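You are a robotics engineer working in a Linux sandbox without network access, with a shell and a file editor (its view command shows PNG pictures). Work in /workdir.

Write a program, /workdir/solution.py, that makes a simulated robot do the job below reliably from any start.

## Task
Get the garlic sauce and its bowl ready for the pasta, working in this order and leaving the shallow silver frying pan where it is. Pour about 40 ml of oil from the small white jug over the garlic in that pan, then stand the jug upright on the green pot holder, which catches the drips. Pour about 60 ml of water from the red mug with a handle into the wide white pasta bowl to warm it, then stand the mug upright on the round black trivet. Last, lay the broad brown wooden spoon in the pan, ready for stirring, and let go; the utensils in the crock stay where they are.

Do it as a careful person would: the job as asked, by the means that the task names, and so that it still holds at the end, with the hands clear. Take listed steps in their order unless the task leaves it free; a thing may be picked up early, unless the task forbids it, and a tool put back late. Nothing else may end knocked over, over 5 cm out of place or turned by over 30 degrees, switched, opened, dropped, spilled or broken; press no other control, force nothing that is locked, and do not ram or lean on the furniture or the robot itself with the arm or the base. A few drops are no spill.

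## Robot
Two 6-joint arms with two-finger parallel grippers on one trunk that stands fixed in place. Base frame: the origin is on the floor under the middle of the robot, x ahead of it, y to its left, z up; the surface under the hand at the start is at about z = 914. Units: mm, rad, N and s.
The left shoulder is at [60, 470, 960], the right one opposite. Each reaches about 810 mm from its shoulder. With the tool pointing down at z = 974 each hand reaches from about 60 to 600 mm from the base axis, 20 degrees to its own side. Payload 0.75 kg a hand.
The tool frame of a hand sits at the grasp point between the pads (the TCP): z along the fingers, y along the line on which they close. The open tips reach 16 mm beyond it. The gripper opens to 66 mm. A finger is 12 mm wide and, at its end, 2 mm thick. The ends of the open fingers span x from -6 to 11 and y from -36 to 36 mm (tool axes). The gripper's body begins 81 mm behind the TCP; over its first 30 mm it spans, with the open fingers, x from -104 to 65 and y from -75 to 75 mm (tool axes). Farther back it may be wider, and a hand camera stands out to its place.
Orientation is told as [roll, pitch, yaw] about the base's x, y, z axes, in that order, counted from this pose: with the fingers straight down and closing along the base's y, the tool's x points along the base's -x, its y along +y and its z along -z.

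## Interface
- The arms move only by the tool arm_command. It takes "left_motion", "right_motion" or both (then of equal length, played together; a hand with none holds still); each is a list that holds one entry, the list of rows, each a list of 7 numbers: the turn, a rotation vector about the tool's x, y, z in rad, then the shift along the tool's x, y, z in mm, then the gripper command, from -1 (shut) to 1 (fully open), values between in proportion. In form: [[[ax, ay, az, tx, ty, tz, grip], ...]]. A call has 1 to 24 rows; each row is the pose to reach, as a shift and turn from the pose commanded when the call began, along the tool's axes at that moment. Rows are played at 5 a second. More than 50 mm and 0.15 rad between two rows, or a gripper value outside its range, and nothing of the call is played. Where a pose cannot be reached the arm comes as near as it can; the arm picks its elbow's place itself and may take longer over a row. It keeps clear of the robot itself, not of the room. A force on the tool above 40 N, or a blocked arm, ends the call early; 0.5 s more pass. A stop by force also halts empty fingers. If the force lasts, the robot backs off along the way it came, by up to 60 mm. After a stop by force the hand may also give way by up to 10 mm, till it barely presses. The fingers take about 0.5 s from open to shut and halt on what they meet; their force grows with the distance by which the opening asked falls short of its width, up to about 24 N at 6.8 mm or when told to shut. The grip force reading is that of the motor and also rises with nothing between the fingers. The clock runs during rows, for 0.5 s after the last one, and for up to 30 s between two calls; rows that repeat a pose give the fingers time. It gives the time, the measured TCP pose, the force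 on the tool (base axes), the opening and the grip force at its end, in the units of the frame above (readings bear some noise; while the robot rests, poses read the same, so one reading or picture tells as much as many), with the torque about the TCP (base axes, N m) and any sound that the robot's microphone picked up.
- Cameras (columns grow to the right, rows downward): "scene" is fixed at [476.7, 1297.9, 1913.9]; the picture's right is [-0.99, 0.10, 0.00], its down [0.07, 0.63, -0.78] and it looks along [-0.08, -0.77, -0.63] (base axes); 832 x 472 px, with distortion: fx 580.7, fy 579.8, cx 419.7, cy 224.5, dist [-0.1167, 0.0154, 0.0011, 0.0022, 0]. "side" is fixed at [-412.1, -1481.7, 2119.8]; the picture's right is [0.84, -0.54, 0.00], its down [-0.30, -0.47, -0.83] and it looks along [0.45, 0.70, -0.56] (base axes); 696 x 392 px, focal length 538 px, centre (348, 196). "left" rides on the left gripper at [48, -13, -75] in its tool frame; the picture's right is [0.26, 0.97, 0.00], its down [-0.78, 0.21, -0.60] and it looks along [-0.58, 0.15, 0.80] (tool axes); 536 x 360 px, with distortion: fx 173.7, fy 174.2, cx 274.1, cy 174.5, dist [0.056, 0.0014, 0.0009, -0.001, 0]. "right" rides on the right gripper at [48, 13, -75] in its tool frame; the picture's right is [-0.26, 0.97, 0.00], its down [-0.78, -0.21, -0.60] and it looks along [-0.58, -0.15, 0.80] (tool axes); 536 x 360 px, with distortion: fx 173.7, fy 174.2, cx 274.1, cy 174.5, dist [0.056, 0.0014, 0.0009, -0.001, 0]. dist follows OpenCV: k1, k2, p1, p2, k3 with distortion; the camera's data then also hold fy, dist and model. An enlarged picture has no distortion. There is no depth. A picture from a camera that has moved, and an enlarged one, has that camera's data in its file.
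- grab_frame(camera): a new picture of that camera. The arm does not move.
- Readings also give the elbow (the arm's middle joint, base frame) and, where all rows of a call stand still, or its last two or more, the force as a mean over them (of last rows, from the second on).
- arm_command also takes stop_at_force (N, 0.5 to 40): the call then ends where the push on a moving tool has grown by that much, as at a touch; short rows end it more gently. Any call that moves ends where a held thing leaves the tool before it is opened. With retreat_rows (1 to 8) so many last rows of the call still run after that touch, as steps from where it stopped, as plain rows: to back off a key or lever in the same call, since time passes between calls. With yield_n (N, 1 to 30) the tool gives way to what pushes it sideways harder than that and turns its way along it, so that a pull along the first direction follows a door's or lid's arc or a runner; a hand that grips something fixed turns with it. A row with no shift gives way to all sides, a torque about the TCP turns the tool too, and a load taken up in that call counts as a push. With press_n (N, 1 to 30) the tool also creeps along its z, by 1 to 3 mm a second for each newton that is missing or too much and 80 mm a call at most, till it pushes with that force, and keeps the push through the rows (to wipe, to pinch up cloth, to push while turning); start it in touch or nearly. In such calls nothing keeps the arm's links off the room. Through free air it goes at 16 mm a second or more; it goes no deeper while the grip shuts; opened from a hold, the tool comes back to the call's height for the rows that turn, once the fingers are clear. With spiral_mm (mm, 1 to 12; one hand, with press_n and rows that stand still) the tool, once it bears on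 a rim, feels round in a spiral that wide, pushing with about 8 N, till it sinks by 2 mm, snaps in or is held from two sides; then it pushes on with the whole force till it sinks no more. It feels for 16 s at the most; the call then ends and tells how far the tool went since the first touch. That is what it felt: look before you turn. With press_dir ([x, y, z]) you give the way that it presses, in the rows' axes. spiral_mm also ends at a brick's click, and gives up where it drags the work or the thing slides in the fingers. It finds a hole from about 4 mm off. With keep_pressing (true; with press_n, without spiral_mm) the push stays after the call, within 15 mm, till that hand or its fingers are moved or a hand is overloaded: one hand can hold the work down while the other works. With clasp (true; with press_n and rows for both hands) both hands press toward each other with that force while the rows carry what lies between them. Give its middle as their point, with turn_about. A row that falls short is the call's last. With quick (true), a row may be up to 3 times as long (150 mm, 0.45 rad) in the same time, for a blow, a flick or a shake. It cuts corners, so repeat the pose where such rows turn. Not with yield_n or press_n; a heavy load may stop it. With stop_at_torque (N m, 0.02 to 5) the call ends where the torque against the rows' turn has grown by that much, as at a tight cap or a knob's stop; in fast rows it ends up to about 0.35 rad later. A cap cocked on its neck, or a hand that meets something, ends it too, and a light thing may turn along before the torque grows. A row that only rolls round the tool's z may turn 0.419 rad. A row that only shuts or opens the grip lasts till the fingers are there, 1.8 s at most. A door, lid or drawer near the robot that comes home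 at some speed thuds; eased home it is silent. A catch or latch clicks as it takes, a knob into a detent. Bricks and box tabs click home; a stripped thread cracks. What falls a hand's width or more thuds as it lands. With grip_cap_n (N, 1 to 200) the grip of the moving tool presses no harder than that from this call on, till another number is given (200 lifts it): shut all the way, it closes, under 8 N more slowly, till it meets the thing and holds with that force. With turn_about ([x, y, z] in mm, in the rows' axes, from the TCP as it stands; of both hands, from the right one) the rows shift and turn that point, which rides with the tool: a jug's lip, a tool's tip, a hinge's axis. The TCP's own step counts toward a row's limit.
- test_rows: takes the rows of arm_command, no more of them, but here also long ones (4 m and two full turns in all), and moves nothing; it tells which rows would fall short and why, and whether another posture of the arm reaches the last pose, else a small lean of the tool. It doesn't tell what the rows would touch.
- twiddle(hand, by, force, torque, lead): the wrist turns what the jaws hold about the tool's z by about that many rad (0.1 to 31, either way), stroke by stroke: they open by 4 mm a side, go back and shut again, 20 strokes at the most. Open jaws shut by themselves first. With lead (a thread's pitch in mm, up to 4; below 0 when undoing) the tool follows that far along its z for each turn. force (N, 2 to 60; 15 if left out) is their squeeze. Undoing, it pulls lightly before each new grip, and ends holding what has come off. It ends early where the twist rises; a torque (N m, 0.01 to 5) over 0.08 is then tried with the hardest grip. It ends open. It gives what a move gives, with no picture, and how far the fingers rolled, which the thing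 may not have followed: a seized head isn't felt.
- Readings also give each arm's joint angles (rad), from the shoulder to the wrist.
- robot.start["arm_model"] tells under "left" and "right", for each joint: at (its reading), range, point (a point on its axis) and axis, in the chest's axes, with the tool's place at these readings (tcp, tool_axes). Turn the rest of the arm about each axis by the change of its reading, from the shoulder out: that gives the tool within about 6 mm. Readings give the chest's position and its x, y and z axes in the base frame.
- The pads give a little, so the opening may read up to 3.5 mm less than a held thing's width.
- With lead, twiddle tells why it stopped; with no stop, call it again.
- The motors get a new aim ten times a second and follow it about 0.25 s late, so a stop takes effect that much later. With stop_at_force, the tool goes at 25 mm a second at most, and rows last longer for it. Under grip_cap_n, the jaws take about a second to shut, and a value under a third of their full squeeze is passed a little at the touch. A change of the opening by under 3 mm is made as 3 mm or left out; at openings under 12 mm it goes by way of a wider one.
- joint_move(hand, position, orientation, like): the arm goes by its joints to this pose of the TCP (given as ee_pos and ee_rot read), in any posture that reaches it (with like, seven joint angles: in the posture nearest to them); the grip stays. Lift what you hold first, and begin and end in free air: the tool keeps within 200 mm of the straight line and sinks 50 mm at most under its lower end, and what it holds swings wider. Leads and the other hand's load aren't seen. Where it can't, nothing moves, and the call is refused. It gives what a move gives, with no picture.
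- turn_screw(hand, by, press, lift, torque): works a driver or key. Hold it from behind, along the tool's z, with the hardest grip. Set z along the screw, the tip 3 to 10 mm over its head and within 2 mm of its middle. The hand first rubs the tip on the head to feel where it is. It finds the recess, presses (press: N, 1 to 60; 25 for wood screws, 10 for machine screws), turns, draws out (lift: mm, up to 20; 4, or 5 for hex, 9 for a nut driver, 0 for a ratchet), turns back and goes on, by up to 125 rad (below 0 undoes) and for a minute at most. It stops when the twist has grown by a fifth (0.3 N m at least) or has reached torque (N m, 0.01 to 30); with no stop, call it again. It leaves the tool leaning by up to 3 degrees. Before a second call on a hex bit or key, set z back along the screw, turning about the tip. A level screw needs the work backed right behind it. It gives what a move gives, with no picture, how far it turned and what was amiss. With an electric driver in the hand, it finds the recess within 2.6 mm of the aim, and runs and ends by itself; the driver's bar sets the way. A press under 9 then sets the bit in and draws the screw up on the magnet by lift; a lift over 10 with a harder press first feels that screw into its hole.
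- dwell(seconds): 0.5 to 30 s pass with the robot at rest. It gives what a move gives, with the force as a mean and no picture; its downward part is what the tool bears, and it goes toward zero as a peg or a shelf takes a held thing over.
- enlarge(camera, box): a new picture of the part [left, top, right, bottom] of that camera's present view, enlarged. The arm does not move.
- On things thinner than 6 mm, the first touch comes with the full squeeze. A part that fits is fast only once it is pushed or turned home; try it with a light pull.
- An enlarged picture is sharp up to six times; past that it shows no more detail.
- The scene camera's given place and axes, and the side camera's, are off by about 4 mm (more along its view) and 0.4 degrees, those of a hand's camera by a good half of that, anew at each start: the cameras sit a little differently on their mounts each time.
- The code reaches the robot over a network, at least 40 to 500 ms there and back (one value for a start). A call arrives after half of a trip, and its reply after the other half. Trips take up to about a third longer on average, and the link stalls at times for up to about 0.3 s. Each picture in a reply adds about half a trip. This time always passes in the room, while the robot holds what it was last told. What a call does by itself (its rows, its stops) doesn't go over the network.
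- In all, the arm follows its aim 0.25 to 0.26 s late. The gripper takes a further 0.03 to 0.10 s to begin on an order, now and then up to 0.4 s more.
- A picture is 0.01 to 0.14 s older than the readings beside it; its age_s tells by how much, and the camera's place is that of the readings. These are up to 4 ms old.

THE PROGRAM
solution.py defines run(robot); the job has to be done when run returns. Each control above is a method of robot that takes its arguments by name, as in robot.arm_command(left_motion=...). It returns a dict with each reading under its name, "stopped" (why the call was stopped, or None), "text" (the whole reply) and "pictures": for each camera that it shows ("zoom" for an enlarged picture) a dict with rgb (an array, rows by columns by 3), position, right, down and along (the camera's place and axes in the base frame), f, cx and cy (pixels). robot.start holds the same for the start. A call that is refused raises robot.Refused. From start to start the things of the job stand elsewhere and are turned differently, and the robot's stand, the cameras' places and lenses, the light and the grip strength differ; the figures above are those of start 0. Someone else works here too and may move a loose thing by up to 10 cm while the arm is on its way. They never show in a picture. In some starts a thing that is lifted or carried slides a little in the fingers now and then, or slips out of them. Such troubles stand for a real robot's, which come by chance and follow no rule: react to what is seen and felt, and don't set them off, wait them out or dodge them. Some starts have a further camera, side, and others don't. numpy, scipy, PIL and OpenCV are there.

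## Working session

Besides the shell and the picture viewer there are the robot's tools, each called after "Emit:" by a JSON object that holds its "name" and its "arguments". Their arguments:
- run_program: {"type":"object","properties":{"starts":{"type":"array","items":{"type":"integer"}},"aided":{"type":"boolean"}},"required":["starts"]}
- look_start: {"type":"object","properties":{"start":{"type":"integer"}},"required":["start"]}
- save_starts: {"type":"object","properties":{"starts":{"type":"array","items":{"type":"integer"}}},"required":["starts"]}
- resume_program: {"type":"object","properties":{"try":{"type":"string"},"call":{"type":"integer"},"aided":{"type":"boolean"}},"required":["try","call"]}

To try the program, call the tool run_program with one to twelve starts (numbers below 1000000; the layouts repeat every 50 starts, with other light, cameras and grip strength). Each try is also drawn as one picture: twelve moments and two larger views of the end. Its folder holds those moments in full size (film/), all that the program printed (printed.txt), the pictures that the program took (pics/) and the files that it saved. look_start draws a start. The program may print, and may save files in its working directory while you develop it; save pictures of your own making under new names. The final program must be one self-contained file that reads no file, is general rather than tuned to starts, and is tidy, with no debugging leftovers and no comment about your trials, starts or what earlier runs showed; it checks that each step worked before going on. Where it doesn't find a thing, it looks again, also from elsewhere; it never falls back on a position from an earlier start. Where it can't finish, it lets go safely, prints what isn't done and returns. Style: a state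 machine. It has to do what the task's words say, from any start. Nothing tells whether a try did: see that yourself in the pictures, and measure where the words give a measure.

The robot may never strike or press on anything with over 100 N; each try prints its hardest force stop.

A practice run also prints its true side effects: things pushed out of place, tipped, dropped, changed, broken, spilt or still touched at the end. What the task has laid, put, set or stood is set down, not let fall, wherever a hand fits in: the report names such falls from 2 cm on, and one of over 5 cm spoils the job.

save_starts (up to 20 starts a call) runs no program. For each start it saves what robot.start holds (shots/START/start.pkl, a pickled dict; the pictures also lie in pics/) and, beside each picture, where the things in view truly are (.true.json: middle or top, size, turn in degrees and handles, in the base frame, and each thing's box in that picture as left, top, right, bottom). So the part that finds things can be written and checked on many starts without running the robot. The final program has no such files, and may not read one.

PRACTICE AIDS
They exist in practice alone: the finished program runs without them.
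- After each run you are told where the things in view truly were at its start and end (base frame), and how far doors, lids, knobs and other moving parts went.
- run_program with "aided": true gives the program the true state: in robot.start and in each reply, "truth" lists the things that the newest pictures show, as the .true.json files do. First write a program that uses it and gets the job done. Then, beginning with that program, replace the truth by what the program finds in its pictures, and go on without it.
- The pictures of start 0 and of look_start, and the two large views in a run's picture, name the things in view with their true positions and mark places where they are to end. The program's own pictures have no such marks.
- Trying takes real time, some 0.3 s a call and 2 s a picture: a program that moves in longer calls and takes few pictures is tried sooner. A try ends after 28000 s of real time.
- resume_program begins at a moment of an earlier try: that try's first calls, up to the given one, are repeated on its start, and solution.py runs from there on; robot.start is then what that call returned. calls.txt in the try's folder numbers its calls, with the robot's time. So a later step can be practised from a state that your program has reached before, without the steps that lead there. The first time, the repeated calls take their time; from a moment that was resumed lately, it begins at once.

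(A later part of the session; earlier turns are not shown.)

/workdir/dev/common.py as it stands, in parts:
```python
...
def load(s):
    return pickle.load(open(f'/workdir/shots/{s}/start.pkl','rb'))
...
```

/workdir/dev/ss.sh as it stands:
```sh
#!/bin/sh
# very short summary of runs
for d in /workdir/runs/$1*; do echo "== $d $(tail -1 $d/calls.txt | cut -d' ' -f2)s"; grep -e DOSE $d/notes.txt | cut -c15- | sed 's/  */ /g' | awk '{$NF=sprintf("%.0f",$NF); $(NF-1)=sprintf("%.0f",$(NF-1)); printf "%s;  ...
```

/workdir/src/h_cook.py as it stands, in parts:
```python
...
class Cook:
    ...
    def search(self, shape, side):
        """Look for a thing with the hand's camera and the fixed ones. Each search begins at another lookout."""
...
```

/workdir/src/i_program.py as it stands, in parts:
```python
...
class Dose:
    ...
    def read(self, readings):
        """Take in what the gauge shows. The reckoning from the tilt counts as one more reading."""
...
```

Emit:
{"name": "run_program", "arguments": {"starts": [138,127,174,175,180,189,184,131]}}

```text
start 138: the program ran to its end; ended at 517 s after 391 calls; force stops 0; side effects: none; picture: runs/062_start138/film.png
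truly, at the start (base frame, mm): milk jug middle [356.0, 138.0, 964.0], turned 172.0 degrees; frying pan middle [429.0, -192.0, 978.0], turned -118.0 degrees; pot holder middle [410.0, 330.0, 920.0], turned -90.0 degrees; mug middle [564.0, 157.0, 961.0], turned 137.0 degrees; pasta bowl middle [421.0, 582.0, 936.0], turned 107.0 degrees; trivet middle [610.0, 330.0, 923.0], turned -90.0 degrees; wooden spoon middle [588.0, -494.0, 943.0], turned -90.0 degrees; burner grate middle [472.0, -538.0, 922.0], turned -90.0 degrees; front right burner knob middle [303.0, -519.0, 838.0], turned to 0.0 degrees (shut 0.0, open 165.0); back right burner knob middle [303.0, -619.0, 838.0], turned to 0.0 degrees (shut 0.0, open 165.0); oven knob middle [303.0, -317.0, 838.0], turned to 0.0 degrees (shut 0.0, open 265.0); stock pot lid middle [699.0, -538.0, 1094.0], turned 0.0 degrees; back left burner knob middle [303.0, -15.0, 838.0], turned to 0.0 degrees (shut 0.0, open 165.0); stock pot middle [699.0, -538.0, 1003.0], turned 0.0 degrees; burner grate middle [472.0, -100.0, 922.0], turned -90.0 degrees
truly, at the end (base frame, mm): milk jug middle [410.0, 314.0, 975.0], turned -45.0 degrees; frying pan middle [429.0, -192.0, 978.0], turned -118.0 degrees; pot holder middle [411.0, 327.0, 920.0], turned -90.0 degrees; mug middle [572.0, 332.0, 979.0], turned 180.0 degrees; pasta bowl middle [421.0, 582.0, 936.0], turned 107.0 degrees; trivet middle [610.0, 330.0, 923.0], turned -90.0 degrees; wooden spoon middle [457.0, -40.0, 971.0], turned 105.0 degrees; back right burner knob middle [303.0, -619.0, 838.0], turned to 0.0 degrees (shut 0.0, open 165.0); front right burner knob middle [303.0, -519.0, 838.0], turned to 0.0 degrees (shut 0.0, open 165.0)
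truly, parts that move: front right burner knob turns from 0 (shut) to 165 (open) degrees: 0 at the start, 0 to 0 on the way, 0 at the end; back right burner knob turns from 0 (shut) to 165 (open) degrees: 0 at the start, 0 to 0 on the way, 0 at the end; oven knob turns from 0 (shut) to 265 (open) degrees: 0 at the start, 0 to 0 on the way, 0 at the end; back left burner knob turns from 0 (shut) to 165 (open) degrees: 0 at the start, 0 to 0 on the way, 0 at the end; front left burner knob turns from 0 (shut) to 165 (open) degrees: 0 at the start, 0 to 0 on the way, 0 at the end; top drawer slides from 0 (shut) to 575 (open) mm: 0 at the start, 0 to 0 on the way, 0 at the end; second drawer slides from 0 (shut) to 575 (open) mm: 0 at the start, 0 to 0 on the way, 0 at the end

start 127: the program ran to its end; ended at 390 s after 329 calls; force stops 0; side effects: none; picture: runs/062_start127/film.png
truly, at the start (base frame, mm): milk jug middle [400.0, 148.0, 964.0], turned -12.0 degrees; frying pan middle [429.0, -192.0, 978.0], turned -118.0 degrees; pot holder middle [384.0, 326.0, 920.0], turned 1.0 degrees; mug middle [554.0, 161.0, 961.0], turned -97.0 degrees; pasta bowl middle [420.0, 614.0, 936.0], turned -83.0 degrees; trivet middle [610.0, 330.0, 923.0], turned -90.0 degrees; wooden spoon middle [588.0, -494.0, 943.0], turned -90.0 degrees; burner grate middle [472.0, -538.0, 922.0], turned -90.0 degrees; front right burner knob middle [303.0, -519.0, 838.0], turned to 0.0 degrees (shut 0.0, open 165.0); back right burner knob middle [303.0, -619.0, 838.0], turned to 0.0 degrees (shut 0.0, open 165.0); oven knob middle [303.0, -317.0, 838.0], turned to 0.0 degrees (shut 0.0, open 265.0); back left burner knob middle [303.0, -15.0, 838.0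], turned to 0.0 degrees (shut 0.0, open 165.0); stock pot lid middle [699.0, -538.0, 1094.0], turned 0.0 degrees; burner grate middle [472.0, -100.0, 922.0], turned -90.0 degrees; stock pot middle [699.0, -538.0, 1003.0], turned 0.0 degrees
truly, at the end (base frame, mm): milk jug middle [397.0, 303.0, 974.0], turned -45.0 degrees; frying pan middle [429.0, -192.0, 978.0], turned -118.0 degrees; pot holder middle [385.0, 326.0, 920.0], turned 1.0 degrees; mug middle [596.0, 322.0, 979.0], turned -60.0 degrees; pasta bowl middle [420.0, 614.0, 936.0], turned -83.0 degrees; trivet middle [610.0, 330.0, 923.0], turned -90.0 degrees; wooden spoon middle [454.0, -40.0, 971.0], turned 105.0 degrees
truly, parts that move: front right burner knob turns from 0 (shut) to 165 (open) degrees: 0 at the start, 0 to 0 on the way, 0 at the end; back right burner knob turns from 0 (shut) to 165 (open) degrees: 0 at the start, 0 to 0 on the way, 0 at the end; oven knob turns from 0 (shut) to 265 (open) degrees: 0 at the start, 0 to 0 on the way, 0 at the end; back left burner knob turns from 0 (shut) to 165 (open) degrees: 0 at the start, 0 to 0 on the way, 0 at the end; front left burner knob turns from 0 (shut) to 165 (open) degrees: 0 at the start, 0 to 0 on the way, 0 at the end; second drawer slides from 0 (shut) to 575 (open) mm: 0 at the start, 0 to 0 on the way, 0 at the end; top drawer slides from 0 (shut) to 575 (open) mm: 0 at the start, 0 to 0 on the way, 0 at the end

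start 174: the program ran to its end; ended at 878 s after 582 calls; force stops 0; side effects: none; picture: runs/062_start174/film.png
truly, at the start (base frame, mm): milk jug middle [377.0, 7.0, 964.0], turned -92.0 degrees; frying pan middle [479.0, -342.0, 978.0], turned -118.0 degrees; pot holder middle [460.0, 180.0, 920.0], turned -90.0 degrees; mug middle [584.0, 18.0, 961.0], turned -1.0 degrees; pasta bowl middle [468.0, 450.0, 936.0], turned 2.0 degrees; trivet middle [660.0, 180.0, 923.0], turned -90.0 degrees; wooden spoon middle [638.0, -645.0, 943.0], turned -90.0 degrees; back left burner knob middle [353.0, -165.0, 838.0], turned to 0.0 degrees (shut 0.0, open 165.0); front left burner knob middle [353.0, -265.0, 838.0], turned to 0.0 degrees (shut 0.0, open 165.0); burner grate middle [522.0, -250.0, 922.0], turned -90.0 degrees
truly, at the end (base frame, mm): milk jug middle [471.0, 181.0, 975.0], turned 15.0 degrees; frying pan middle [479.0, -342.0, 978.0], turned -118.0 degrees; pot holder middle [460.0, 178.0, 920.0], turned -90.0 degrees; mug middle [620.0, 208.0, 979.0], turned 135.0 degrees; pasta bowl middle [468.0, 450.0, 936.0], turned 2.0 degrees; trivet middle [660.0, 180.0, 923.0], turned -90.0 degrees; wooden spoon middle [542.0, -330.0, 973.0], turned -75.0 degrees; front right burner knob middle [352.0, -669.0, 838.0], turned to 0.0 degrees (shut 0.0, open 165.0); back right burner knob middle [352.0, -769.0, 838.0], turned to 0.0 degrees (shut 0.0, open 165.0)
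truly, parts that move: back left burner knob turns from 0 (shut) to 165 (open) degrees: 0 at the start, 0 to 0 on the way, 0 at the end; front left burner knob turns from 0 (shut) to 165 (open) degrees: 0 at the start, 0 to 0 on the way, 0 at the end; oven knob turns from 0 (shut) to 265 (open) degrees: 0 at the start, 0 to 0 on the way, 0 at the end; front right burner knob turns from 0 (shut) to 165 (open) degrees: 0 at the start, 0 to 0 on the way, 0 at the end; back right burner knob turns from 0 (shut) to 165 (open) degrees: 0 at the start, 0 to 0 on the way, 0 at the end; top drawer slides from 0 (shut) to 575 (open) mm: 0 at the start, 0 to 0 on the way, 0 at the end; second drawer slides from 0 (shut) to 575 (open) mm: 0 at the start, 0 to 0 on the way, 0 at the end
PLACE: the way is out of the left arm's reach

start 175: the program ran to its end; ended at 578 s after 458 calls; force stops 0; side effects: none; picture: runs/062_start175/film.png
truly, at the start (base frame, mm): milk jug middle [381.0, 53.0, 964.0], turned 16.0 degrees; frying pan middle [429.0, -292.0, 978.0], turned -118.0 degrees; pot holder middle [410.0, 230.0, 920.0], turned -90.0 degrees; mug middle [554.0, 77.0, 961.0], turned 1.0 degrees; pasta bowl middle [413.0, 499.0, 936.0], turned -109.0 degrees; trivet middle [610.0, 230.0, 923.0], turned -90.0 degrees; wooden spoon middle [588.0, -595.0, 943.0], turned -90.0 degrees; burner grate middle [472.0, -200.0, 922.0], turned -90.0 degrees; back left burner knob middle [303.0, -115.0, 838.0], turned to 0.0 degrees (shut 0.0, open 165.0); front left burner knob middle [303.0, -215.0, 838.0], turned to 0.0 degrees (shut 0.0, open 165.0)
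truly, at the end (base frame, mm): milk jug middle [407.0, 224.0, 975.0], turned -30.0 degrees; frying pan middle [429.0, -292.0, 978.0], turned -118.0 degrees; pot holder middle [410.0, 230.0, 920.0], turned -90.0 degrees; mug middle [611.0, 231.0, 979.0], turned 0.0 degrees; pasta bowl middle [413.0, 499.0, 936.0], turned -109.0 degrees; trivet middle [610.0, 230.0, 923.0], turned -90.0 degrees; wooden spoon middle [502.0, -275.0, 973.0], turned -75.0 degrees; back right burner knob middle [302.0, -719.0, 838.0], turned to 0.0 degrees (shut 0.0, open 165.0); front right burner knob middle [302.0, -619.0, 838.0], turned to 0.0 degrees (shut 0.0, open 165.0)
truly, parts that move: back left burner knob turns from 0 (shut) to 165 (open) degrees: 0 at the start, 0 to 0 on the way, 0 at the end; front left burner knob turns from 0 (shut) to 165 (open) degrees: 0 at the start, 0 to 0 on the way, 0 at the end; front right burner knob turns from 0 (shut) to 165 (open) degrees: 0 at the start, 0 to 0 on the way, 0 at the end; oven knob turns from 0 (shut) to 265 (open) degrees: 0 at the start, 0 to 0 on the way, 0 at the end; back right burner knob turns from 0 (shut) to 165 (open) degrees: 0 at the start, 0 to 0 on the way, 0 at the end; top drawer slides from 0 (shut) to 575 (open) mm: 0 at the start, 0 to 0 on the way, 0 at the end; second drawer slides from 0 (shut) to 575 (open) mm: 0 at the start, 0 to 0 on the way, 0 at the end

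start 180: the program ran to its end; ended at 996 s after 751 calls; force stops 0; side effects: mug tipped; spilled 114 ml or g; mug was dropped, not set down; something was spilt; picture: runs/062_start180/film.png
truly, at the start (base frame, mm): milk jug middle [460.0, 78.0, 964.0], turned 178.0 degrees; frying pan middle [529.0, -292.0, 978.0], turned -118.0 degrees; pot holder middle [510.0, 230.0, 920.0], turned -90.0 degrees; mug middle [656.0, 61.0, 961.0], turned -80.0 degrees; pasta bowl middle [538.0, 500.0, 936.0], turned -170.0 degrees; trivet middle [710.0, 230.0, 923.0], turned -90.0 degrees; wooden spoon middle [688.0, -594.0, 943.0], turned -90.0 degrees; oven knob middle [403.0, -417.0, 838.0], turned to 0.0 degrees (shut 0.0, open 265.0); front right burner knob middle [403.0, -619.0, 838.0], turned to 0.0 degrees (shut 0.0, open 165.0); burner grate middle [572.0, -638.0, 922.0], turned -90.0 degrees; back right burner knob middle [403.0, -719.0, 838.0], turned to 0.0 degrees (shut 0.0, open 165.0); front left burner knob middle [403.0, -215.0, 838.0], turned to 0.0 degrees (shut 0.0, open 165.0); burner grate middle [572.0, -200.0, 922.0], turned -90.0 degrees
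truly, at the end (base frame, mm): milk jug middle [521.0, 279.0, 973.0], turned 46.0 degrees; frying pan middle [529.0, -292.0, 978.0], turned -118.0 degrees; pot holder middle [510.0, 229.0, 920.0], turned -90.0 degrees; mug middle [121.0, 373.0, 31.0], turned 25.0 degrees; pasta bowl middle [538.0, 500.0, 936.0], turned -170.0 degrees; trivet middle [710.0, 230.0, 923.0], turned -90.0 degrees; wooden spoon middle [688.0, -594.0, 943.0], turned -90.0 degrees
truly, parts that move: oven knob turns from 0 (shut) to 265 (open) degrees: 0 at the start, 0 to 0 on the way, 0 at the end; front right burner knob turns from 0 (shut) to 165 (open) degrees: 0 at the start, 0 to 0 on the way, 0 at the end; back right burner knob turns from 0 (shut) to 165 (open) degrees: 0 at the start, 0 to 0 on the way, 0 at the end; front left burner knob turns from 0 (shut) to 165 (open) degrees: 0 at the start, 0 to 0 on the way, 0 at the end; back left burner knob turns from 0 (shut) to 165 (open) degrees: 0 at the start, 0 to 0 on the way, 0 at the end; top drawer slides from 0 (shut) to 575 (open) mm: 0 at the start, 0 to 0 on the way, 0 at the end; second drawer slides from 0 (shut) to 575 (open) mm: 0 at the start, 0 to 0 on the way, 0 at the end
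CARRY: the left arm stopped in row 21 (left hand): the held thing left the tool; the commanded pose is now the measured one
SURVEY: the mug was not found
SURVEY: the mug was not found
SURVEY: the mug was not found
SURVEY: the mug was not found
SURVEY: the mug was not found
SURVEY: the mug was not found
SURVEY: the mug was not found
Not done: about 62 ml of water are missing in the bowl.
Not done: the mug is not known to rest on the trivet.
Not done: the spoon is not known to rest on the pan.

start 189: the program ran to its end; ended at 814 s after 442 calls; force stops 0; side effects: none; picture: runs/062_start189/film.png
truly, at the start (base frame, mm): milk jug middle [463.0, 138.0, 964.0], turned 9.0 degrees; frying pan middle [479.0, -192.0, 978.0], turned -118.0 degrees; pot holder middle [460.0, 330.0, 920.0], turned -90.0 degrees; mug middle [609.0, 161.0, 961.0], turned -102.0 degrees; pasta bowl middle [497.0, 656.0, 936.0], turned -84.0 degrees; trivet middle [660.0, 330.0, 923.0], turned -90.0 degrees; wooden spoon middle [638.0, -494.0, 943.0], turned -90.0 degrees; burner grate middle [522.0, -538.0, 922.0], turned -90.0 degrees; front right burner knob middle [353.0, -519.0, 838.0], turned to 0.0 degrees (shut 0.0, open 165.0); back right burner knob middle [353.0, -619.0, 838.0], turned to 0.0 degrees (shut 0.0, open 165.0); oven knob middle [353.0, -317.0, 838.0], turned to 0.0 degrees (shut 0.0, open 265.0); back left burner knob middle [353.0, -15.0, 838.0], turned to 0.0 degrees (shut 0.0, open 165.0); front left burner knob middle [353.0, -115.0, 838.0], turned to 0.0 degrees (shut 0.0, open 165.0); burner grate middle [522.0, -100.0, 922.0], turned -90.0 degrees
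truly, at the end (base frame, mm): milk jug middle [452.0, 356.0, 974.0], turned 75.0 degrees; frying pan middle [479.0, -192.0, 978.0], turned -118.0 degrees; pot holder middle [460.0, 330.0, 920.0], turned -90.0 degrees; mug middle [673.0, 326.0, 979.0], turned -60.0 degrees; pasta bowl middle [497.0, 656.0, 936.0], turned -84.0 degrees; trivet middle [660.0, 330.0, 923.0], turned -90.0 degrees; wooden spoon middle [562.0, -34.0, 973.0], turned 60.0 degrees
truly, parts that move: front right burner knob turns from 0 (shut) to 165 (open) degrees: 0 at the start, 0 to 0 on the way, 0 at the end; back right burner knob turns from 0 (shut) to 165 (open) degrees: 0 at the start, 0 to 0 on the way, 0 at the end; oven knob turns from 0 (shut) to 265 (open) degrees: 0 at the start, 0 to 0 on the way, 0 at the end; back left burner knob turns from 0 (shut) to 165 (open) degrees: 0 at the start, 0 to 0 on the way, 0 at the end; front left burner knob turns from 0 (shut) to 165 (open) degrees: 0 at the start, 0 to 0 on the way, 0 at the end; top drawer slides from 0 (shut) to 575 (open) mm: 0 at the start, 0 to 0 on the way, 0 at the end; second drawer slides from 0 (shut) to 575 (open) mm: 0 at the start, 0 to 0 on the way, 0 at the end

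start 184: the program ran to its end; ended at 1418 s after 1210 calls; force stops 0; side effects: milk jug tipped; spilled 83 ml or g; something was spilt; picture: runs/062_start184/film.png
truly, at the start (base frame, mm): milk jug middle [406.0, 217.0, 964.0], turned 17.0 degrees; frying pan middle [479.0, -142.0, 978.0], turned -118.0 degrees; pot holder middle [460.0, 380.0, 920.0], turned -90.0 degrees; mug middle [654.0, 204.0, 961.0], turned 174.0 degrees; pasta bowl middle [475.0, 640.0, 936.0], turned 161.0 degrees; trivet middle [660.0, 380.0, 923.0], turned -90.0 degrees; wooden spoon middle [638.0, -444.0, 943.0], turned -90.0 degrees; burner grate middle [522.0, -488.0, 922.0], turned -90.0 degrees; front right burner knob middle [353.0, -469.0, 838.0], turned to 0.0 degrees (shut 0.0, open 165.0); back right burner knob middle [353.0, -569.0, 838.0], turned to 0.0 degrees (shut 0.0, open 165.0); oven knob middle [353.0, -267.0, 838.0], turned to 0.0 degrees (shut 0.0, open 265.0); back left burner knob middle [353.0, 35.0, 838.0], turned to 0.0 degrees (shut 0.0, open 165.0); burner grate middle [522.0, -50.0, 922.0], turned -90.0 degrees
truly, at the end (base frame, mm): milk jug middle [411.0, 343.0, 953.0], turned -12.0 degrees; frying pan middle [479.0, -142.0, 978.0], turned -118.0 degrees; pot holder middle [467.0, 394.0, 920.0], turned -94.0 degrees; mug middle [654.0, 204.0, 961.0], turned 174.0 degrees; pasta bowl middle [475.0, 640.0, 936.0], turned 161.0 degrees; trivet middle [660.0, 380.0, 923.0], turned -90.0 degrees; wooden spoon middle [638.0, -444.0, 943.0], turned -90.0 degrees
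truly, parts that move: front right burner knob turns from 0 (shut) to 165 (open) degrees: 0 at the start, 0 to 0 on the way, 0 at the end; back right burner knob turns from 0 (shut) to 165 (open) degrees: 0 at the start, 0 to 0 on the way, 0 at the end; oven knob turns from 0 (shut) to 265 (open) degrees: 0 at the start, 0 to 0 on the way, 0 at the end; back left burner knob turns from 0 (shut) to 165 (open) degrees: 0 at the start, 0 to 0 on the way, 0 at the end; front left burner knob turns from 0 (shut) to 165 (open) degrees: 0 at the start, 0 to 0 on the way, 0 at the end; top drawer slides from 0 (shut) to 575 (open) mm: 0 at the start, 0 to 0 on the way, 0 at the end
CARRY: the left arm stopped in row 6 (left hand): the held thing left the tool; the commanded pose is now the measured one
SURVEY: the jug was not found
SURVEY: the jug was not found
SURVEY: the jug was not found
SURVEY: the jug was not found
SURVEY: the jug was not found
SURVEY: the jug was not found
SURVEY: the jug was not found
SURVEY: the jug was not found
Not done: about 43 ml of oil are missing in the pan.
Not done: the jug is not known to rest on the pot holder.
Not done: about 62 ml of water are missing in the bowl.
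Not done: the mug is not known to rest on the trivet.
Not done: the spoon is not known to rest on the pan.

start 131: the program ran to its end; ended at 467 s after 332 calls; force stops 0; side effects: none; picture: runs/062_start131/film.png
truly, at the start (base frame, mm): milk jug middle [342.0, 213.0, 964.0], turned 31.0 degrees; frying pan middle [379.0, -142.0, 978.0], turned -118.0 degrees; pot holder middle [360.0, 380.0, 920.0], turned -90.0 degrees; mug middle [520.0, 213.0, 961.0], turned -32.0 degrees; pasta bowl middle [345.0, 715.0, 936.0], turned -10.0 degrees; trivet middle [560.0, 380.0, 923.0], turned -90.0 degrees; wooden spoon middle [538.0, -444.0, 943.0], turned -90.0 degrees; burner grate middle [422.0, -488.0, 922.0], turned -90.0 degrees; front right burner knob middle [253.0, -469.0, 838.0], turned to 0.0 degrees (shut 0.0, open 165.0); back right burner knob middle [253.0, -569.0, 838.0], turned to 0.0 degrees (shut 0.0, open 165.0); stock pot lid middle [649.0, -488.0, 1094.0], turned 0.0 degrees; stock pot middle [649.0, -488.0, 1003.0], turned 0.0 degrees; burner grate middle [646.0, -488.0, 922.0], turned 90.0 degrees
truly, at the end (base frame, mm): milk jug middle [362.0, 373.0, 975.0], turned -46.0 degrees; frying pan middle [379.0, -142.0, 978.0], turned -118.0 degrees; pot holder middle [361.0, 380.0, 920.0], turned -90.0 degrees; mug middle [556.0, 374.0, 979.0], turned -105.0 degrees; pasta bowl middle [345.0, 715.0, 936.0], turned -10.0 degrees; trivet middle [560.0, 380.0, 923.0], turned -90.0 degrees; wooden spoon middle [417.0, 24.0, 973.0], turned 90.0 degrees
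truly, parts that move: front right burner knob turns from 0 (shut) to 165 (open) degrees: 0 at the start, 0 to 0 on the way, 0 at the end; back right burner knob turns from 0 (shut) to 165 (open) degrees: 0 at the start, 0 to 0 on the way, 0 at the end; back left burner knob turns from 0 (shut) to 165 (open) degrees: 0 at the start, 0 to 0 on the way, 0 at the end; front left burner knob turns from 0 (shut) to 165 (open) degrees: 0 at the start, 0 to 0 on the way, 0 at the end
```

```bash
cd /workdir/runs; grep RSS 062*/notes.txt | awk '{printf "%s ", $NF}'; echo; for d in 062_start180 062_start184; do echo == $d; awk '/RECOVER/{exit} {print}' $d/notes.txt | grep -v -e "plan .* inf" -e moved -e " lower" -e gauge -e "look "| tail -22 | cut -c1-170 | sed 's/  */ /g'; done; tail -3 042_start16/printed.txt | cut -c1-200; tail -2 042_start16/calls.txt
```

```text
358 355 367 383 364 454 518 361 
== 062_start180
125 138 slide [-129.87 -5.72 0. ] 
130 139 STATE SURVEY mug 
132 143 examine mug [542.24 72.47 914. ] 0.449 [542.41 74.58 913.62] -79.498 
132 143 STATE PLAN mug 
132 144 plan 0 0 5.387 left az -79 lean 0.60 sight 0.0 lip -180 head 72 spot [544. 521. 978.] rise 20 pull 0 place [678. 243. 932.] 
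132 147 plan 1 1 18.04 left az -79 lean 0.45 sight 0.0 lip -180 head 72 spot [544. 521. 978.] rise 20 pull 0 place [ 95. 0. 833.] 
132 147 STATE APPROACH mug 
134 148 STATE PLAN mug 
134 149 plan 0 0 5.698 left az -79 lean 0.60 sight 0.0 lip -180 head 72 spot [544. 521. 978.] rise 20 pull 0 place [678. 243. 932.] 
134 152 plan 1 1 17.932 left az -79 lean 0.45 sight 0.0 lip -180 head 72 spot [544. 521. 978.] rise 20 pull 0 place [ 95. 0. 833.] 
134 152 STATE APPROACH mug 
135 153 STATE TAKE mug 
139 153 miss [ 0.05 -0.14 -0.31 1.79 0.61 -1.66] [-13.3, 11.2, -3.5] 
141 154 miss [0.04 0.29 0.19 0.05 1.22 2.13] [-16.8, 13.1, -4.7] 
142 154 gap 7.3 
142 155 in hand support 0.45 [ 1.02 -0.82 4.2 ] [-1.5 -1.34 -0.09] tip [ 9.9 -33.57 79.96] tilt 1.3 gap 7.3 #139
143 156 in hand support 0.42 [-3.15 -8.22 -5.51] [-5.08 -2.64 -0.18] tip [ 10.57 -34.3 81.1 ] tilt 8.7 gap 5.6 #142
143 156 STATE PLAN mug 
143 157 plan 1 1 16.289 left az -78 lean 0.46 sight 0.0 lip -180 head 72 spot [544. 521. 978.] rise 20 pull 0 place [ 95. 0. 833.] 
143 159 plan 0.5 1 15.714 left az -78 lean 0.46 sight 0.0 lip -180 head 72 spot [544. 521. 978.] rise 20 pull 0 place [ 95. 0. 833.] 
143 161 plan 0 1 10.534 left az -78 lean 0.46 sight 0.0 lip -180 head 72 spot [544. 521. 978.] rise 20 pull 0 place [ 95. 0. 833.] 
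143 161 STATE CARRY mug 
== 062_start184
 22 17 miss [ 0.22 -0.04 0.12 0.22 -0.02 -1.54] [1.3, -2.0, 6.5] 
 23 17 gap 4.0 
 23 18 in hand support 0.47 [-1.38 0.68 3.02] [ 0.3 -0.02 -0.31] tip [17.63 21.46 74.68] tilt 1.4 gap 4.0 #19
 24 19 in hand support 0.49 [10.52 -5.11 5.16] [ 0.21 -1.66 2.35] tip [19.38 20.01 89.08] tilt 10.2 gap 4.0 #22
 24 19 STATE PLACE jug 
 32 20 in hand support 0.51 [ 0.58 0.54 -0.27] [ 0.19 -0.15 0.41] tip [19.52 20.03 88.95] tilt 0.2 gap 4.0 #25
 34 21 STATE SURVEY jug 
 36 23 STATE PLAN jug 
 36 24 plan 1 0 8.111 left az 53 lean 0.17 sight 2.8 lip 155 head 168 spot [484. -12. 997.] rise 50 pull 210 place [449. 377. 926.] 
 36 26 plan 0.5 0 6.999 left az 38 lean 0.17 sight 2.0 lip 170 head 168 spot [484. -12. 997.] rise 50 pull 210 place [449. 377. 926.] 
 36 26 STATE APPROACH jug 
 38 26 STATE TAKE jug 
 40 27 miss [-0.46 0.35 0.09 -0.66 -1.62 -2.07] [0.9, -1.6, 6.4] 
 42 27 miss [ 0.2 -0.46 0.23 -0.4 1.34 1.29] [0.6, 1.5, -8.3] 
 43 27 gap 4.4 
 43 28 in hand support 0.48 [-0.64 0.33 0.44] [ 0.29 0. -0.68] tip [16.8 21.71 78.84] tilt 0.6 gap 4.4 #34
 44 28 in hand support 0.46 [0.18 0.02 0.07] [ 0.52 -0.08 -0.28] tip [16.53 22.11 79.75] tilt 0.9 gap 4.4 #37
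 44 28 STATE PLAN jug 
 44 28 plan 1 0 7.519 left az 55 lean 0.18 sight 2.9 lip 153 head 168 spot [484. -12. 997.] rise 50 pull 210 place [449. 377. 926.] 
 44 28 plan 0.5 0 7.144 left az 55 lean 0.18 sight 2.9 lip 153 head 168 spot [484. -12. 997.] rise 50 pull 210 place [449. 377. 926.] 
 44 29 plan 0 0 6.769 left az 55 lean 0.18 sight 2.9 lip 153 head 168 spot [484. -12. 997.] rise 50 pull 210 place [449. 377. 926.] 
 44 29 STATE CARRY jug 
SURVEY: the jug was not found
SURVEY: the jug was not found
SURVEY: the jug was not found
1066 1403.0 s enlarge
1067 1404.4 s enlarge
```

```bash
cd /workdir; dev/ss.sh 062 0
```

```text
== /workdir/runs/062_start127 390.1s
[87.5 86. 83.5] 0 3; [51. 50.5 53.5] 36 3; [46. 42. 48.] 42 3; [118. 117.5 116.5] 0 6; [63. 64. 64.] 53 5; [58. 58. 58.5] 60 8; 
== /workdir/runs/062_start131 466.7s
[98. 92. 90.] 0 3; [63. 59. 54.5] 35 3; [57.5 52.5 47.5] 41 3; [96. 95.5 95. ] 0 6; [48. 48.5 49. ] 47 6; [34. 33. 33.] 62 4; 
== /workdir/runs/062_start138 517.1s
[89.5 87. 81.5] 0 3; [56. 55. nan] 34 3; [49.5 nan 46. ] 40 3; [49.5 46. 44. ] 40 6; [ nan 40.5 39.5] 42 6; [95. 94. 93.5] 0 6; [41.5 41.5 41. ] 53 6; [34.5 33. 33. ] 60 6; 
== /workdir/runs/062_start174 878.3s
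[114. 113. 110.] 0 3; [92.5 94. 89. ] 21 16; [71. 69.5 68. ] 42 13; [115. 115. 115.5] 0 6; [64. 65.5 64. ] 51 10; [50. 50.5 50. ] 65 6; 
== /workdir/runs/062_start175 578.2s
[80.5 79. 79. ] 0 3; [49. 44.5 44. ] 35 4; [38. 39. 37.] 41 3; [103.5 101.5 101. ] 0 6; [57.5 56. 54.5] 46 6; [46. 44.5 43.5] 58 7; [40.5 40. 40. ] 62 8; 
== /workdir/runs/062_start180 995.4s
[83.5 84. 84.5] 0 3; [42.5 42.5 42.5] 41 -3; 
== /workdir/runs/062_start184 1417.7s

== /workdir/runs/062_start189 813.9s
[73.5 75.5 75.5] 0 3; [31.5 32.5 32.5] 42 -4; [117. 117. 117.5] 0 6; [69.5 69. 70.5] 47 5; [65. 63. 63.] 54 9; [57.5 57.5 57. ] 60 10; 
```

```bash
cd /workdir/runs; python3 - <<'EOF'
import pickle,numpy as np
np.set_printoptions(precision=1,suppress=True,linewidth=170)
for d,i in (('062_start184',44),('062_start180',143)):
    M=pickle.load(open(d+'/moves.pkl','rb'))
    for k in range(i-2,i+2):
        m=M[k]; r=m['read']; a=m['args'].get('left_motion')
        print(k,m['control'],a and len(a[0]),r['t'],r['left_ee_pos'],r['left_ee_rot'],r['left_finger_gap'],r['left_grip_force'],r['left_contact_force'],r.get('stopped'),{k:v for k,v in r.items() if 'sound' in k})
        if k==i: print(np.array(a[0])[[0,2,4,5,6,10,15,20] if len(a[0])>20 else slice(0,8)].round(2)*[57,57,57,1,1,1,1])
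EOF
grep -l "left the tool" */printed.txt | xargs grep -H "left the tool" | cut -c1-90; echo; grep -h -e "in hand" 062_start138/notes.txt | cut -c1-140 | sed 's/  */ /g' | head -20; cat 062_start138/printed.txt
```

```text
42 arm_command 5 145.9 [397.8, 235.8, 1000.8] [0.096, -0.162, -0.19] 4.4 30.5 [5.4, -3.3, 0.0] None {}
43 arm_command 10 151.5 [397.9, 236.5, 1045.8] [0.092, -0.155, -0.185] 4.4 31.2 [0.3, -2.0, -12.1] None {}
44 arm_command 24 156.5 [396.8, 236.1, 1109.9] [0.098, -0.168, -0.184] 0.0 24.4 [-0.3, -0.2, -1.1] stopped in row 6 (left hand): the held thing left the tool; the commanded pose is now the measured one {}
[[ -0.    0.    0.6  -1.2  -0.3 -12.4  -1. ]
 [ -1.1   1.1   0.6  -5.7  -1.  -24.4  -1. ]
 [ -1.7   1.7   0.6 -10.4  -0.6 -43.2  -1. ]
 [ -1.7   1.7   0.6 -12.6   0.2 -55.   -1. ]
 [ -1.7   1.7   0.6 -14.7   0.9 -66.9  -1. ]
 [  1.7  -1.1  14.8  -7.6  -7.5 -80.2  -1. ]
 [  4.6  -2.9  33.1  -3.3 -24.3 -82.4  -1. ]
 [  7.4  -4.   50.7  -1.6 -47.  -80.2  -1. ]]
45 joint_move None 158.8 [347.3, 610.5, 1159.3] [0.029, -0.211, 0.662] 0.0 23.8 [12.5, 3.9, 9.8] None {}
141 arm_command 5 518.4 [512.7, 51.7, 1001.9] [-0.018, 0.607, 2.192] 7.3 32.5 [-8.4, 7.9, -0.5] None {}
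142 arm_command 22 525.6 [510.8, 50.5, 1040.2] [-0.012, 0.593, 2.194] 5.6 32.7 [1.2, -2.1, 3.4] None {}
143 arm_command 24 538.3 [413.7, 122.6, 1136.7] [-0.091, 0.466, 2.156] 0.0 24.2 [2.8, -2.4, 3.3] stopped in row 21 (left hand): the held thing left the tool; the commanded pose is now the measured one {}
[[   0.6    2.3    0.    16.4    0.6  -40.3   -1. ]
 [   0.6    2.3    0.    19.3    3.1  -64.4   -1. ]
 [   1.1    1.7    0.6   17.7    5.6  -63.9   -1. ]
 [   1.1    1.7    0.6   17.7    5.6  -63.9   -1. ]
 [   0.    -1.7    0.    -0.6    5.3  -22.1   -1. ]
 [   1.1   -0.6    0.6   -3.5   10.7  -56.8   -1. ]
 [   2.9   -4.     1.7  -24.1   25.7 -112.3   -1. ]
 [   4.6   -6.3    0.6  -45.8   24.6 -160.9   -1. ]]
144 joint_move None 540.6 [400.6, 597.8, 1176.4] [-0.38, -0.031, 1.846] 0.0 24.4 [13.6, 4.8, 8.7] None {}
006_start8/printed.txt:STOP stopped in row 4 (left hand): the held thing left the tool; th
014_start1/printed.txt:<run_path>.Trouble: the left arm was stopped: stopped in row 7 (lef
014_start14/printed.txt:<run_path>.Trouble: the left arm was stopped: stopped in row 7 (le
017_start9/printed.txt:<run_path>.Trouble: the left arm stopped in row 9 (left hand): the 
019_start9/printed.txt:59.5 [354.1, 226.0, 1090.5] 0.0 18.3 [2.2, -4.1, 4.7] stopped in ro
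020_start8/printed.txt:<run_path>.Trouble: the left arm stopped in row 6 (left hand): the 
028_start9/printed.txt:<run_path>.Trouble: the left arm stopped in row 5 (left hand): the 
033_start53/printed.txt:CARRY: the right arm stopped in row 24 (right hand): the held thin
036_start8/printed.txt:PLACE: the right arm stopped in row 2 (right hand): the held thing 
042_start16/printed.txt:GAUGE: the left arm stopped in row 6 (left hand): the held thing l
042_start18/printed.txt:TAKE: the left arm stopped in row 9 (left hand): the held thing le
052_start30/printed.txt:TAKE: the right arm stopped in row 4 (right hand): the held thing 
053_start100/printed.txt:TAKE: the right arm stopped in row 3 (right hand): the held thing
053_start101/printed.txt:CARRY: the right arm stopped in row 4 (right hand): the held thin
055_start101/printed.txt:CARRY: the right arm stopped in row 22 (right hand): the held thi
055_start114/printed.txt:TAKE: the right arm stopped in row 8 (right hand): the held thing
060_start138/printed.txt:CARRY: the left arm stopped in row 15 (left hand): the held thing
062_start180/printed.txt:CARRY: the left arm stopped in row 21 (left hand): the held thing
062_start184/printed.txt:CARRY: the left arm stopped in row 6 (left hand): the held thing 

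 23 20 in hand support 0.52 [-0.81 0.69 1.62] [-0.46 0.64 0.19] tip [17.03 21.57 78.65] tilt 1.4 gap 4.7 #19
 24 21 in hand support 0.51 [0.19 0.01 0.03] [-0.69 0.44 -0.18] tip [16.85 21.48 78.74] tilt 1.1 gap 4.7 #22
 26 22 in hand support 0.42 [4.44 4.11 3.38] [ 0.03 -0.89 0.04] tip [17.72 20.76 80.95] tilt 6.1 gap 4.3 #25
 27 23 in hand support 0.45 [-0.53 -0.58 0.2 ] [-0.94 -0.66 -0.3 ] tip [18.07 20.81 82.24] tilt 34.3 gap 4.3 #31
 28 24 in hand support 0.43 [ 0.26 0.71 -0.7 ] [ 0.62 -0.76 -0.45] tip [17.38 20.55 81.35] tilt 52.3 gap 4.0 #35
 29 24 in hand support 0.41 [-0.11 0.25 -0.84] [ 1.15 -0.55 -0.58] tip [16.99 20.78 81.27] tilt 63.1 gap 4.3 #39
 30 26 in hand support 0.40 [ 0.29 0.32 -0.1 ] [ 1.84 -0.98 -0.91] tip [16.64 21.61 82.78] tilt 72.5 gap 4.3 #46
 31 27 in hand support 0.43 [ 0.14 -0.18 1.46] [ 0.01 -0.54 -0.28] tip [17.49 21.21 82.73] tilt 74.8 gap 4.3 #49
 33 27 in hand support 0.45 [-0.55 -0.34 0.03] [ 0.16 -0.26 -1.47] tip [17.34 20.45 81.49] tilt 48.4 gap 4.3 #52
 34 28 in hand support 0.43 [ 0.22 0.45 -0.96] [-0.3 1.05 0.61] tip [16.96 20.79 82.07] tilt 64.3 gap 4.3 #56
 35 29 in hand support 0.39 [ 0.54 -0.14 0.38] [ 1.08 -0.71 -0.59] tip [17.55 21.26 82.49] tilt 72.5 gap 4.3 #60
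 36 30 in hand support 0.44 [-0.06 -0.08 0.28] [0.07 0.08 0.32] tip [17.51 21.32 82.86] tilt 74.4 gap 4.3 #67
 37 31 in hand support 0.40 [-0.01 0.56 0.25] [ 1.27 -0.75 -0.43] tip [17.19 21.33 83.15] tilt 76.6 gap 4.3 #70
 39 32 in hand support 0.40 [-0.36 -0.83 1.17] [ 0.07 -0.26 -2.07] tip [17.56 20.19 81.89] tilt 51.4 gap 4.3 #73
 40 33 in hand support 0.41 [ 0.4 0.24 -0.54] [ 0.54 -1.06 -0.04] tip [17.74 20.86 82.16] tilt 67.1 gap 4.3 #77
 41 34 in hand support 0.41 [0.17 0.04 0.07] [ 0.29 -0.07 -0.04] tip [17.87 21.13 83.02] tilt 74.1 gap 4.3 #81
 42 35 in hand support 0.41 [ 0.06 -0.03 0.41] [ 0.96 -0.81 -0.34] tip [17.89 21.14 83.16] tilt 74.9 gap 4.3 #88
 43 36 in hand support 0.38 [ 0.12 0.14 -0.2 ] [ 0.53 -0.62 -0.07] tip [17.92 21.17 83.06] tilt 77.5 gap 4.3 #91
 45 37 in hand support 0.41 [-0.66 -0.17 0.93] [-2.31 1.08 1.65] tip [17.76 19.95 81.75] tilt 51.9 gap 4.3 #94
 46 38 in hand support 0.37 [ 0.23 0.36 -0.61] [ 1.57 -0.45 -0.47] tip [17.4 20.2 82.17] tilt 67.3 gap 4.3 #98
```

```bash
cd /workdir/runs; python3 - <<'EOF'
import glob,re,os,collections
tot=collections.defaultdict(list)
for d in sorted(glob.glob('0[3-6]*')):
    if not os.path.exists(d+'/notes.txt'): continue
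    st='';th='';last=None;ev=[];n=0;lifts=0
    for l in open(d+'/notes.txt'):
        w=l.split()
        if len(w)>4 and w[2]=='STATE':
            if w[3]=='RECOVER' and th!='spoon' and 'left the tool' in open(d+'/printed.txt').read() and last is not None and st in('CARRY','TAKE','GAUGE','POUR'): ev.append('%s-%s:OUT?(%.0f)'%(th,st,last))
            st,th=w[3],w[4]
        if len(w)>2 and w[2]=='gap': last=None; lifts+=th!='spoon'
        m=re.search(r'tip \[([^\]]*)\]',l)
        if m and th!='spoon' and 'in hand' in l:
            z=float(m.group(1).split()[2]); n+=1
            if last is not None and z-last>3.5: ev.append('%s-%s:%.0f>%.0f'%(th,st,last,z))
            last=z
    if n: tot[int(d.split('start')[1])].append('%s(%d) %s'%(d[:3],lifts,' '.join(ev)))
for s in sorted(tot): print(s,' | '.join(tot[s]))
EOF
```

```text
1 042(1) 
2 044(4)  | 045(3)  | 046(4) mug-RECOVER:83>88 | 048(4) mug-TAKE:86>99 | 052(7) 
3 039(3)  | 041(1)  | 043(2)  | 051(1) 
5 040(2)  | 042(1)  | 051(1) 
7 051(1) 
9 040(2)  | 042(1)  | 051(1) 
11 051(1) 
12 042(1)  | 052(2) 
13 051(1) 
16 042(1) jug-GAUGE:OUT?(81) | 045(2) jug-TAKE:79>94
18 042(2) jug-TAKE:OUT?(78) | 045(2)  | 046(2) 
24 046(5) 
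25 052(4) mug-GAUGE:86>91
30 045(6) mug-GAUGE:80>85 | 046(6) mug-RECOVER:86>92 | 049(2) mug-TAKE:87>93 mug-TAKE:88>92 | 050(2) mug-TAKE:76>81 | 052(6) mug-CARRY:81>87
34 052(3) 
39 052(5) mug-GAUGE:79>83
100 053(4)  | 055(2) 
101 053(3) mug-TAKE:75>98 | 055(2) 
102 057(6) mug-CARRY:85>88
103 035(4) 
104 053(2) 
106 053(3) 
108 053(2) mug-CARRY:77>81
110 053(2) jug-GAUGE:79>91 jug-CARRY:93>98
114 053(3) mug-TAKE:76>96 | 055(2) 
115 053(2)  | 055(2) 
117 055(2) 
119 055(2) 
120 057(2) 
121 057(2)  | 060(2) 
122 057(2) 
123 057(2) 
126 057(2) 
127 057(3) jug-TAKE:76>101 | 060(2) jug-CARRY:77>82 | 061(1)  | 062(2) 
128 057(2) 
129 060(2) jug-GAUGE:80>85
131 060(2)  | 062(2) 
132 059(4)  | 060(2) 
133 059(2) 
135 059(2) 
136 059(2) 
137 060(2) 
138 060(1) jug-TAKE:79>107 jug-CARRY:OUT?(107) | 061(1)  | 062(2) 
152 061(8) 
174 061(5)  | 062(7) mug-CARRY:78>82
175 062(4) 
180 061(2)  | 062(5) mug-CARRY:OUT?(81)
184 061(1)  | 062(2) jug-TAKE:75>89 jug-CARRY:OUT?(80)
189 061(2)  | 062(4) 
```

```bash
cd /workdir/runs; grep DOSE 061_start184/notes.txt; for d in 062_start174 062_start189 062_start175; do echo == $d; grep -e STATE -e " plan .* \(left\|right\)" -e slide $d/notes.txt | sed 's/  */ /g' | awk '/ plan /{p=$4" "$5" "int($6)" "$7" "$10" "$11" "($14=="lip"?"pour ":"")$(NF-2)$(NF-1); next} /slide/{printf "slide "; next} {if(p){printf "[%s] ", p; p=""}; printf "%s ", ($4=="APPROACH"||$4=="SURVEY"?"\n"$1" "$5" ":"") substr($4,1,4)}'; echo; done; awk '/RECOVER/{print p3; print p2; print p1; print; n=4; next} n>0{print; n--} {p3=p2;p2=p1;p1=$0}' 062_start174/notes.txt | cut -c1-160
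```

```text
 29   32 DOSE [92.5 90.  88. ] 0.0 3 
== 062_start174
CALI 
17 jug SURV PLAN [0.5 1 15 left lean 0.31 95.0.] 
17 jug APPR TAKE PLAN [0 1 13 left lean 0.24 95.0.] CARR PLAC 
47 jug SURV PLAN [1 1 10 right lean 0.17 pour 95.0.] 
51 jug APPR TAKE PLAN [1 1 10 right lean 0.19 pour 95.0.] CARR GAUG POUR GAUG POUR GAUG PLAN [1 1 5 right lean 0.18 95.0.] CARR PLAC 
93 jug SURV PLAN [1 0 0 left lean 0.17 [448.177.] 
97 jug APPR TAKE PLAN [1 0 0 left lean 0.17 [448.177.] CARR PLAC 
123 jug SURV PLAN [-0.5 0 17 left lean 0.75 [660.180.] 
125 mug APPR TAKE slide 
138 mug SURV PLAN [0.5 0 5 left lean 0.60 pour [644.187.] 
142 mug APPR PLAN [1 1 10 left lean 0.60 pour 95.0.] 
146 mug APPR TAKE PLAN [1 1 9 left lean 0.58 pour 95.0.] CARR GAUG POUR GAUG POUR GAUG PLAN [1 1 8 left lean 0.39 95.0.] CARR PLAC 
188 mug SURV PLAN [1 0 3 left lean 0.60 [644.187.] 
192 mug APPR TAKE PLAN [1 0 3 left lean 0.57 [629.195.] CARR PLAC RECO PLAN [-0.5 0 18 left lean 0.32 93.1.] CARR PLAC 
220 mug SURV PLAN [1 0 3 left lean 0.60 [644.187.] 
224 mug APPR PLAN [1 0 3 left lean 0.60 [644.187.] 
228 mug APPR TAKE PLAN [1 0 3 left lean 0.56 [629.195.] CARR PLAC 
250 mug SURV PLAN [1 0 4 right -0.06 -0.99] 975.37]yaw] 
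256 spoon APPR TAKE PLAN [1 0 0 right -0.05 -0.99] 975.37]yaw] CARR PLAC 
273 spoon SURV 
== 062_start189
CALI 
17 jug SURV PLAN [-0.5 0 12 left lean 0.31 pour [449.334.] 
17 jug APPR TAKE PLAN [-0.5 0 12 left lean 0.31 pour [449.334.] CARR PLAC 
38 jug SURV PLAN [1 1 10 right lean 0.31 pour 95.0.] 
42 jug APPR TAKE PLAN [1 1 9 right lean 0.30 pour 95.0.] CARR GAUG POUR GAUG PLAN [1 1 5 right lean 0.27 95.0.] CARR PLAC 
83 jug SURV PLAN [1 0 0 left lean 0.10 [449.334.] 
87 jug APPR TAKE PLAN [1 0 0 left lean 0.09 [449.334.] CARR PLAC 
110 jug SURV PLAN [1 0 3 left lean 0.60 pour [662.335.] 
112 mug APPR TAKE PLAN [1 0 1 left lean 0.57 pour [662.335.] CARR GAUG POUR GAUG POUR GAUG POUR GAUG PLAN [1 0 0 left lean 0.54 [662.335.] CARR PLAC 
166 mug SURV PLAN [1 0 2 right 0.02 -0.96] 975.48]yaw] 
172 spoon APPR PLAN [1 0 1 right 0.02 -0.96] 975.48]yaw] 
173 spoon APPR TAKE PLAN [1 0 0 right -0.02 -0.95] 975.48]yaw] CARR PLAC 
193 spoon SURV 
== 062_start175
CALI 
17 jug SURV PLAN [0.5 1 14 left lean 0.31 95.0.] 
17 jug APPR TAKE PLAN [0.5 1 13 left lean 0.29 95.0.] CARR PLAC 
37 jug SURV PLAN [1 1 9 right lean 0.17 pour 95.0.] 
41 jug APPR TAKE PLAN [1 1 9 right lean 0.19 pour 95.0.] CARR GAUG POUR GAUG POUR GAUG PLAN [1 1 5 right lean 0.19 95.0.] CARR PLAC 
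81 jug SURV PLAN [1 0 0 left lean 0.17 [397.233.] 
85 jug APPR PLAN [1 0 0 left lean 0.17 [397.233.] 
89 jug APPR TAKE PLAN [1 0 0 left lean 0.17 [397.233.] CARR PLAC 
110 jug SURV PLAN [1 0 5 left lean 0.45 pour [613.229.] 
112 mug APPR TAKE PLAN [1 0 3 left lean 0.45 pour [613.229.] CARR GAUG POUR GAUG POUR GAUG POUR GAUG PLAN [1 0 2 left lean 0.44 [597.236.] CARR PLAC 
164 mug SURV PLAN [1 0 1 right 0.02 -0.96] ]yaw] 
170 spoon APPR PLAN [1 0 1 right 0.02 -0.97] 975.37]yaw] 
171 spoon APPR TAKE PLAN [1 0 0 right 0.02 -0.97] 975.37]yaw] CARR PLAC 
188 spoon SURV 
206  175 in hand support 0.42 [ 5.43 15.25 -6.93] [-4.52 -2.92 -9.15] tip [-0.4  37.17 81.87] tilt 15.9 gap 5.7 #245
206  175 moved? trivet 0.637 [0.3  0.17 0.17] [-3.48 -2.47] 
206  175 STATE PLACE mug 
207  175 STATE RECOVER mug 
207  176 in hand support 0.49 [-1.09 -0.48  0.37] [ 2.18  0.4  -0.58] tip [-0.76 37.52 81.73] tilt 15.1 gap 5.7 #251
208  177 in hand support 0.49 [ 0.09  0.12 -0.29] [-0.54 -0.4   0.15] tip [-0.63 37.99 82.46] tilt 15.0 gap 5.7 #254
208  177 STATE PLAN mug 
208  177 plan 1 0 inf None 
```

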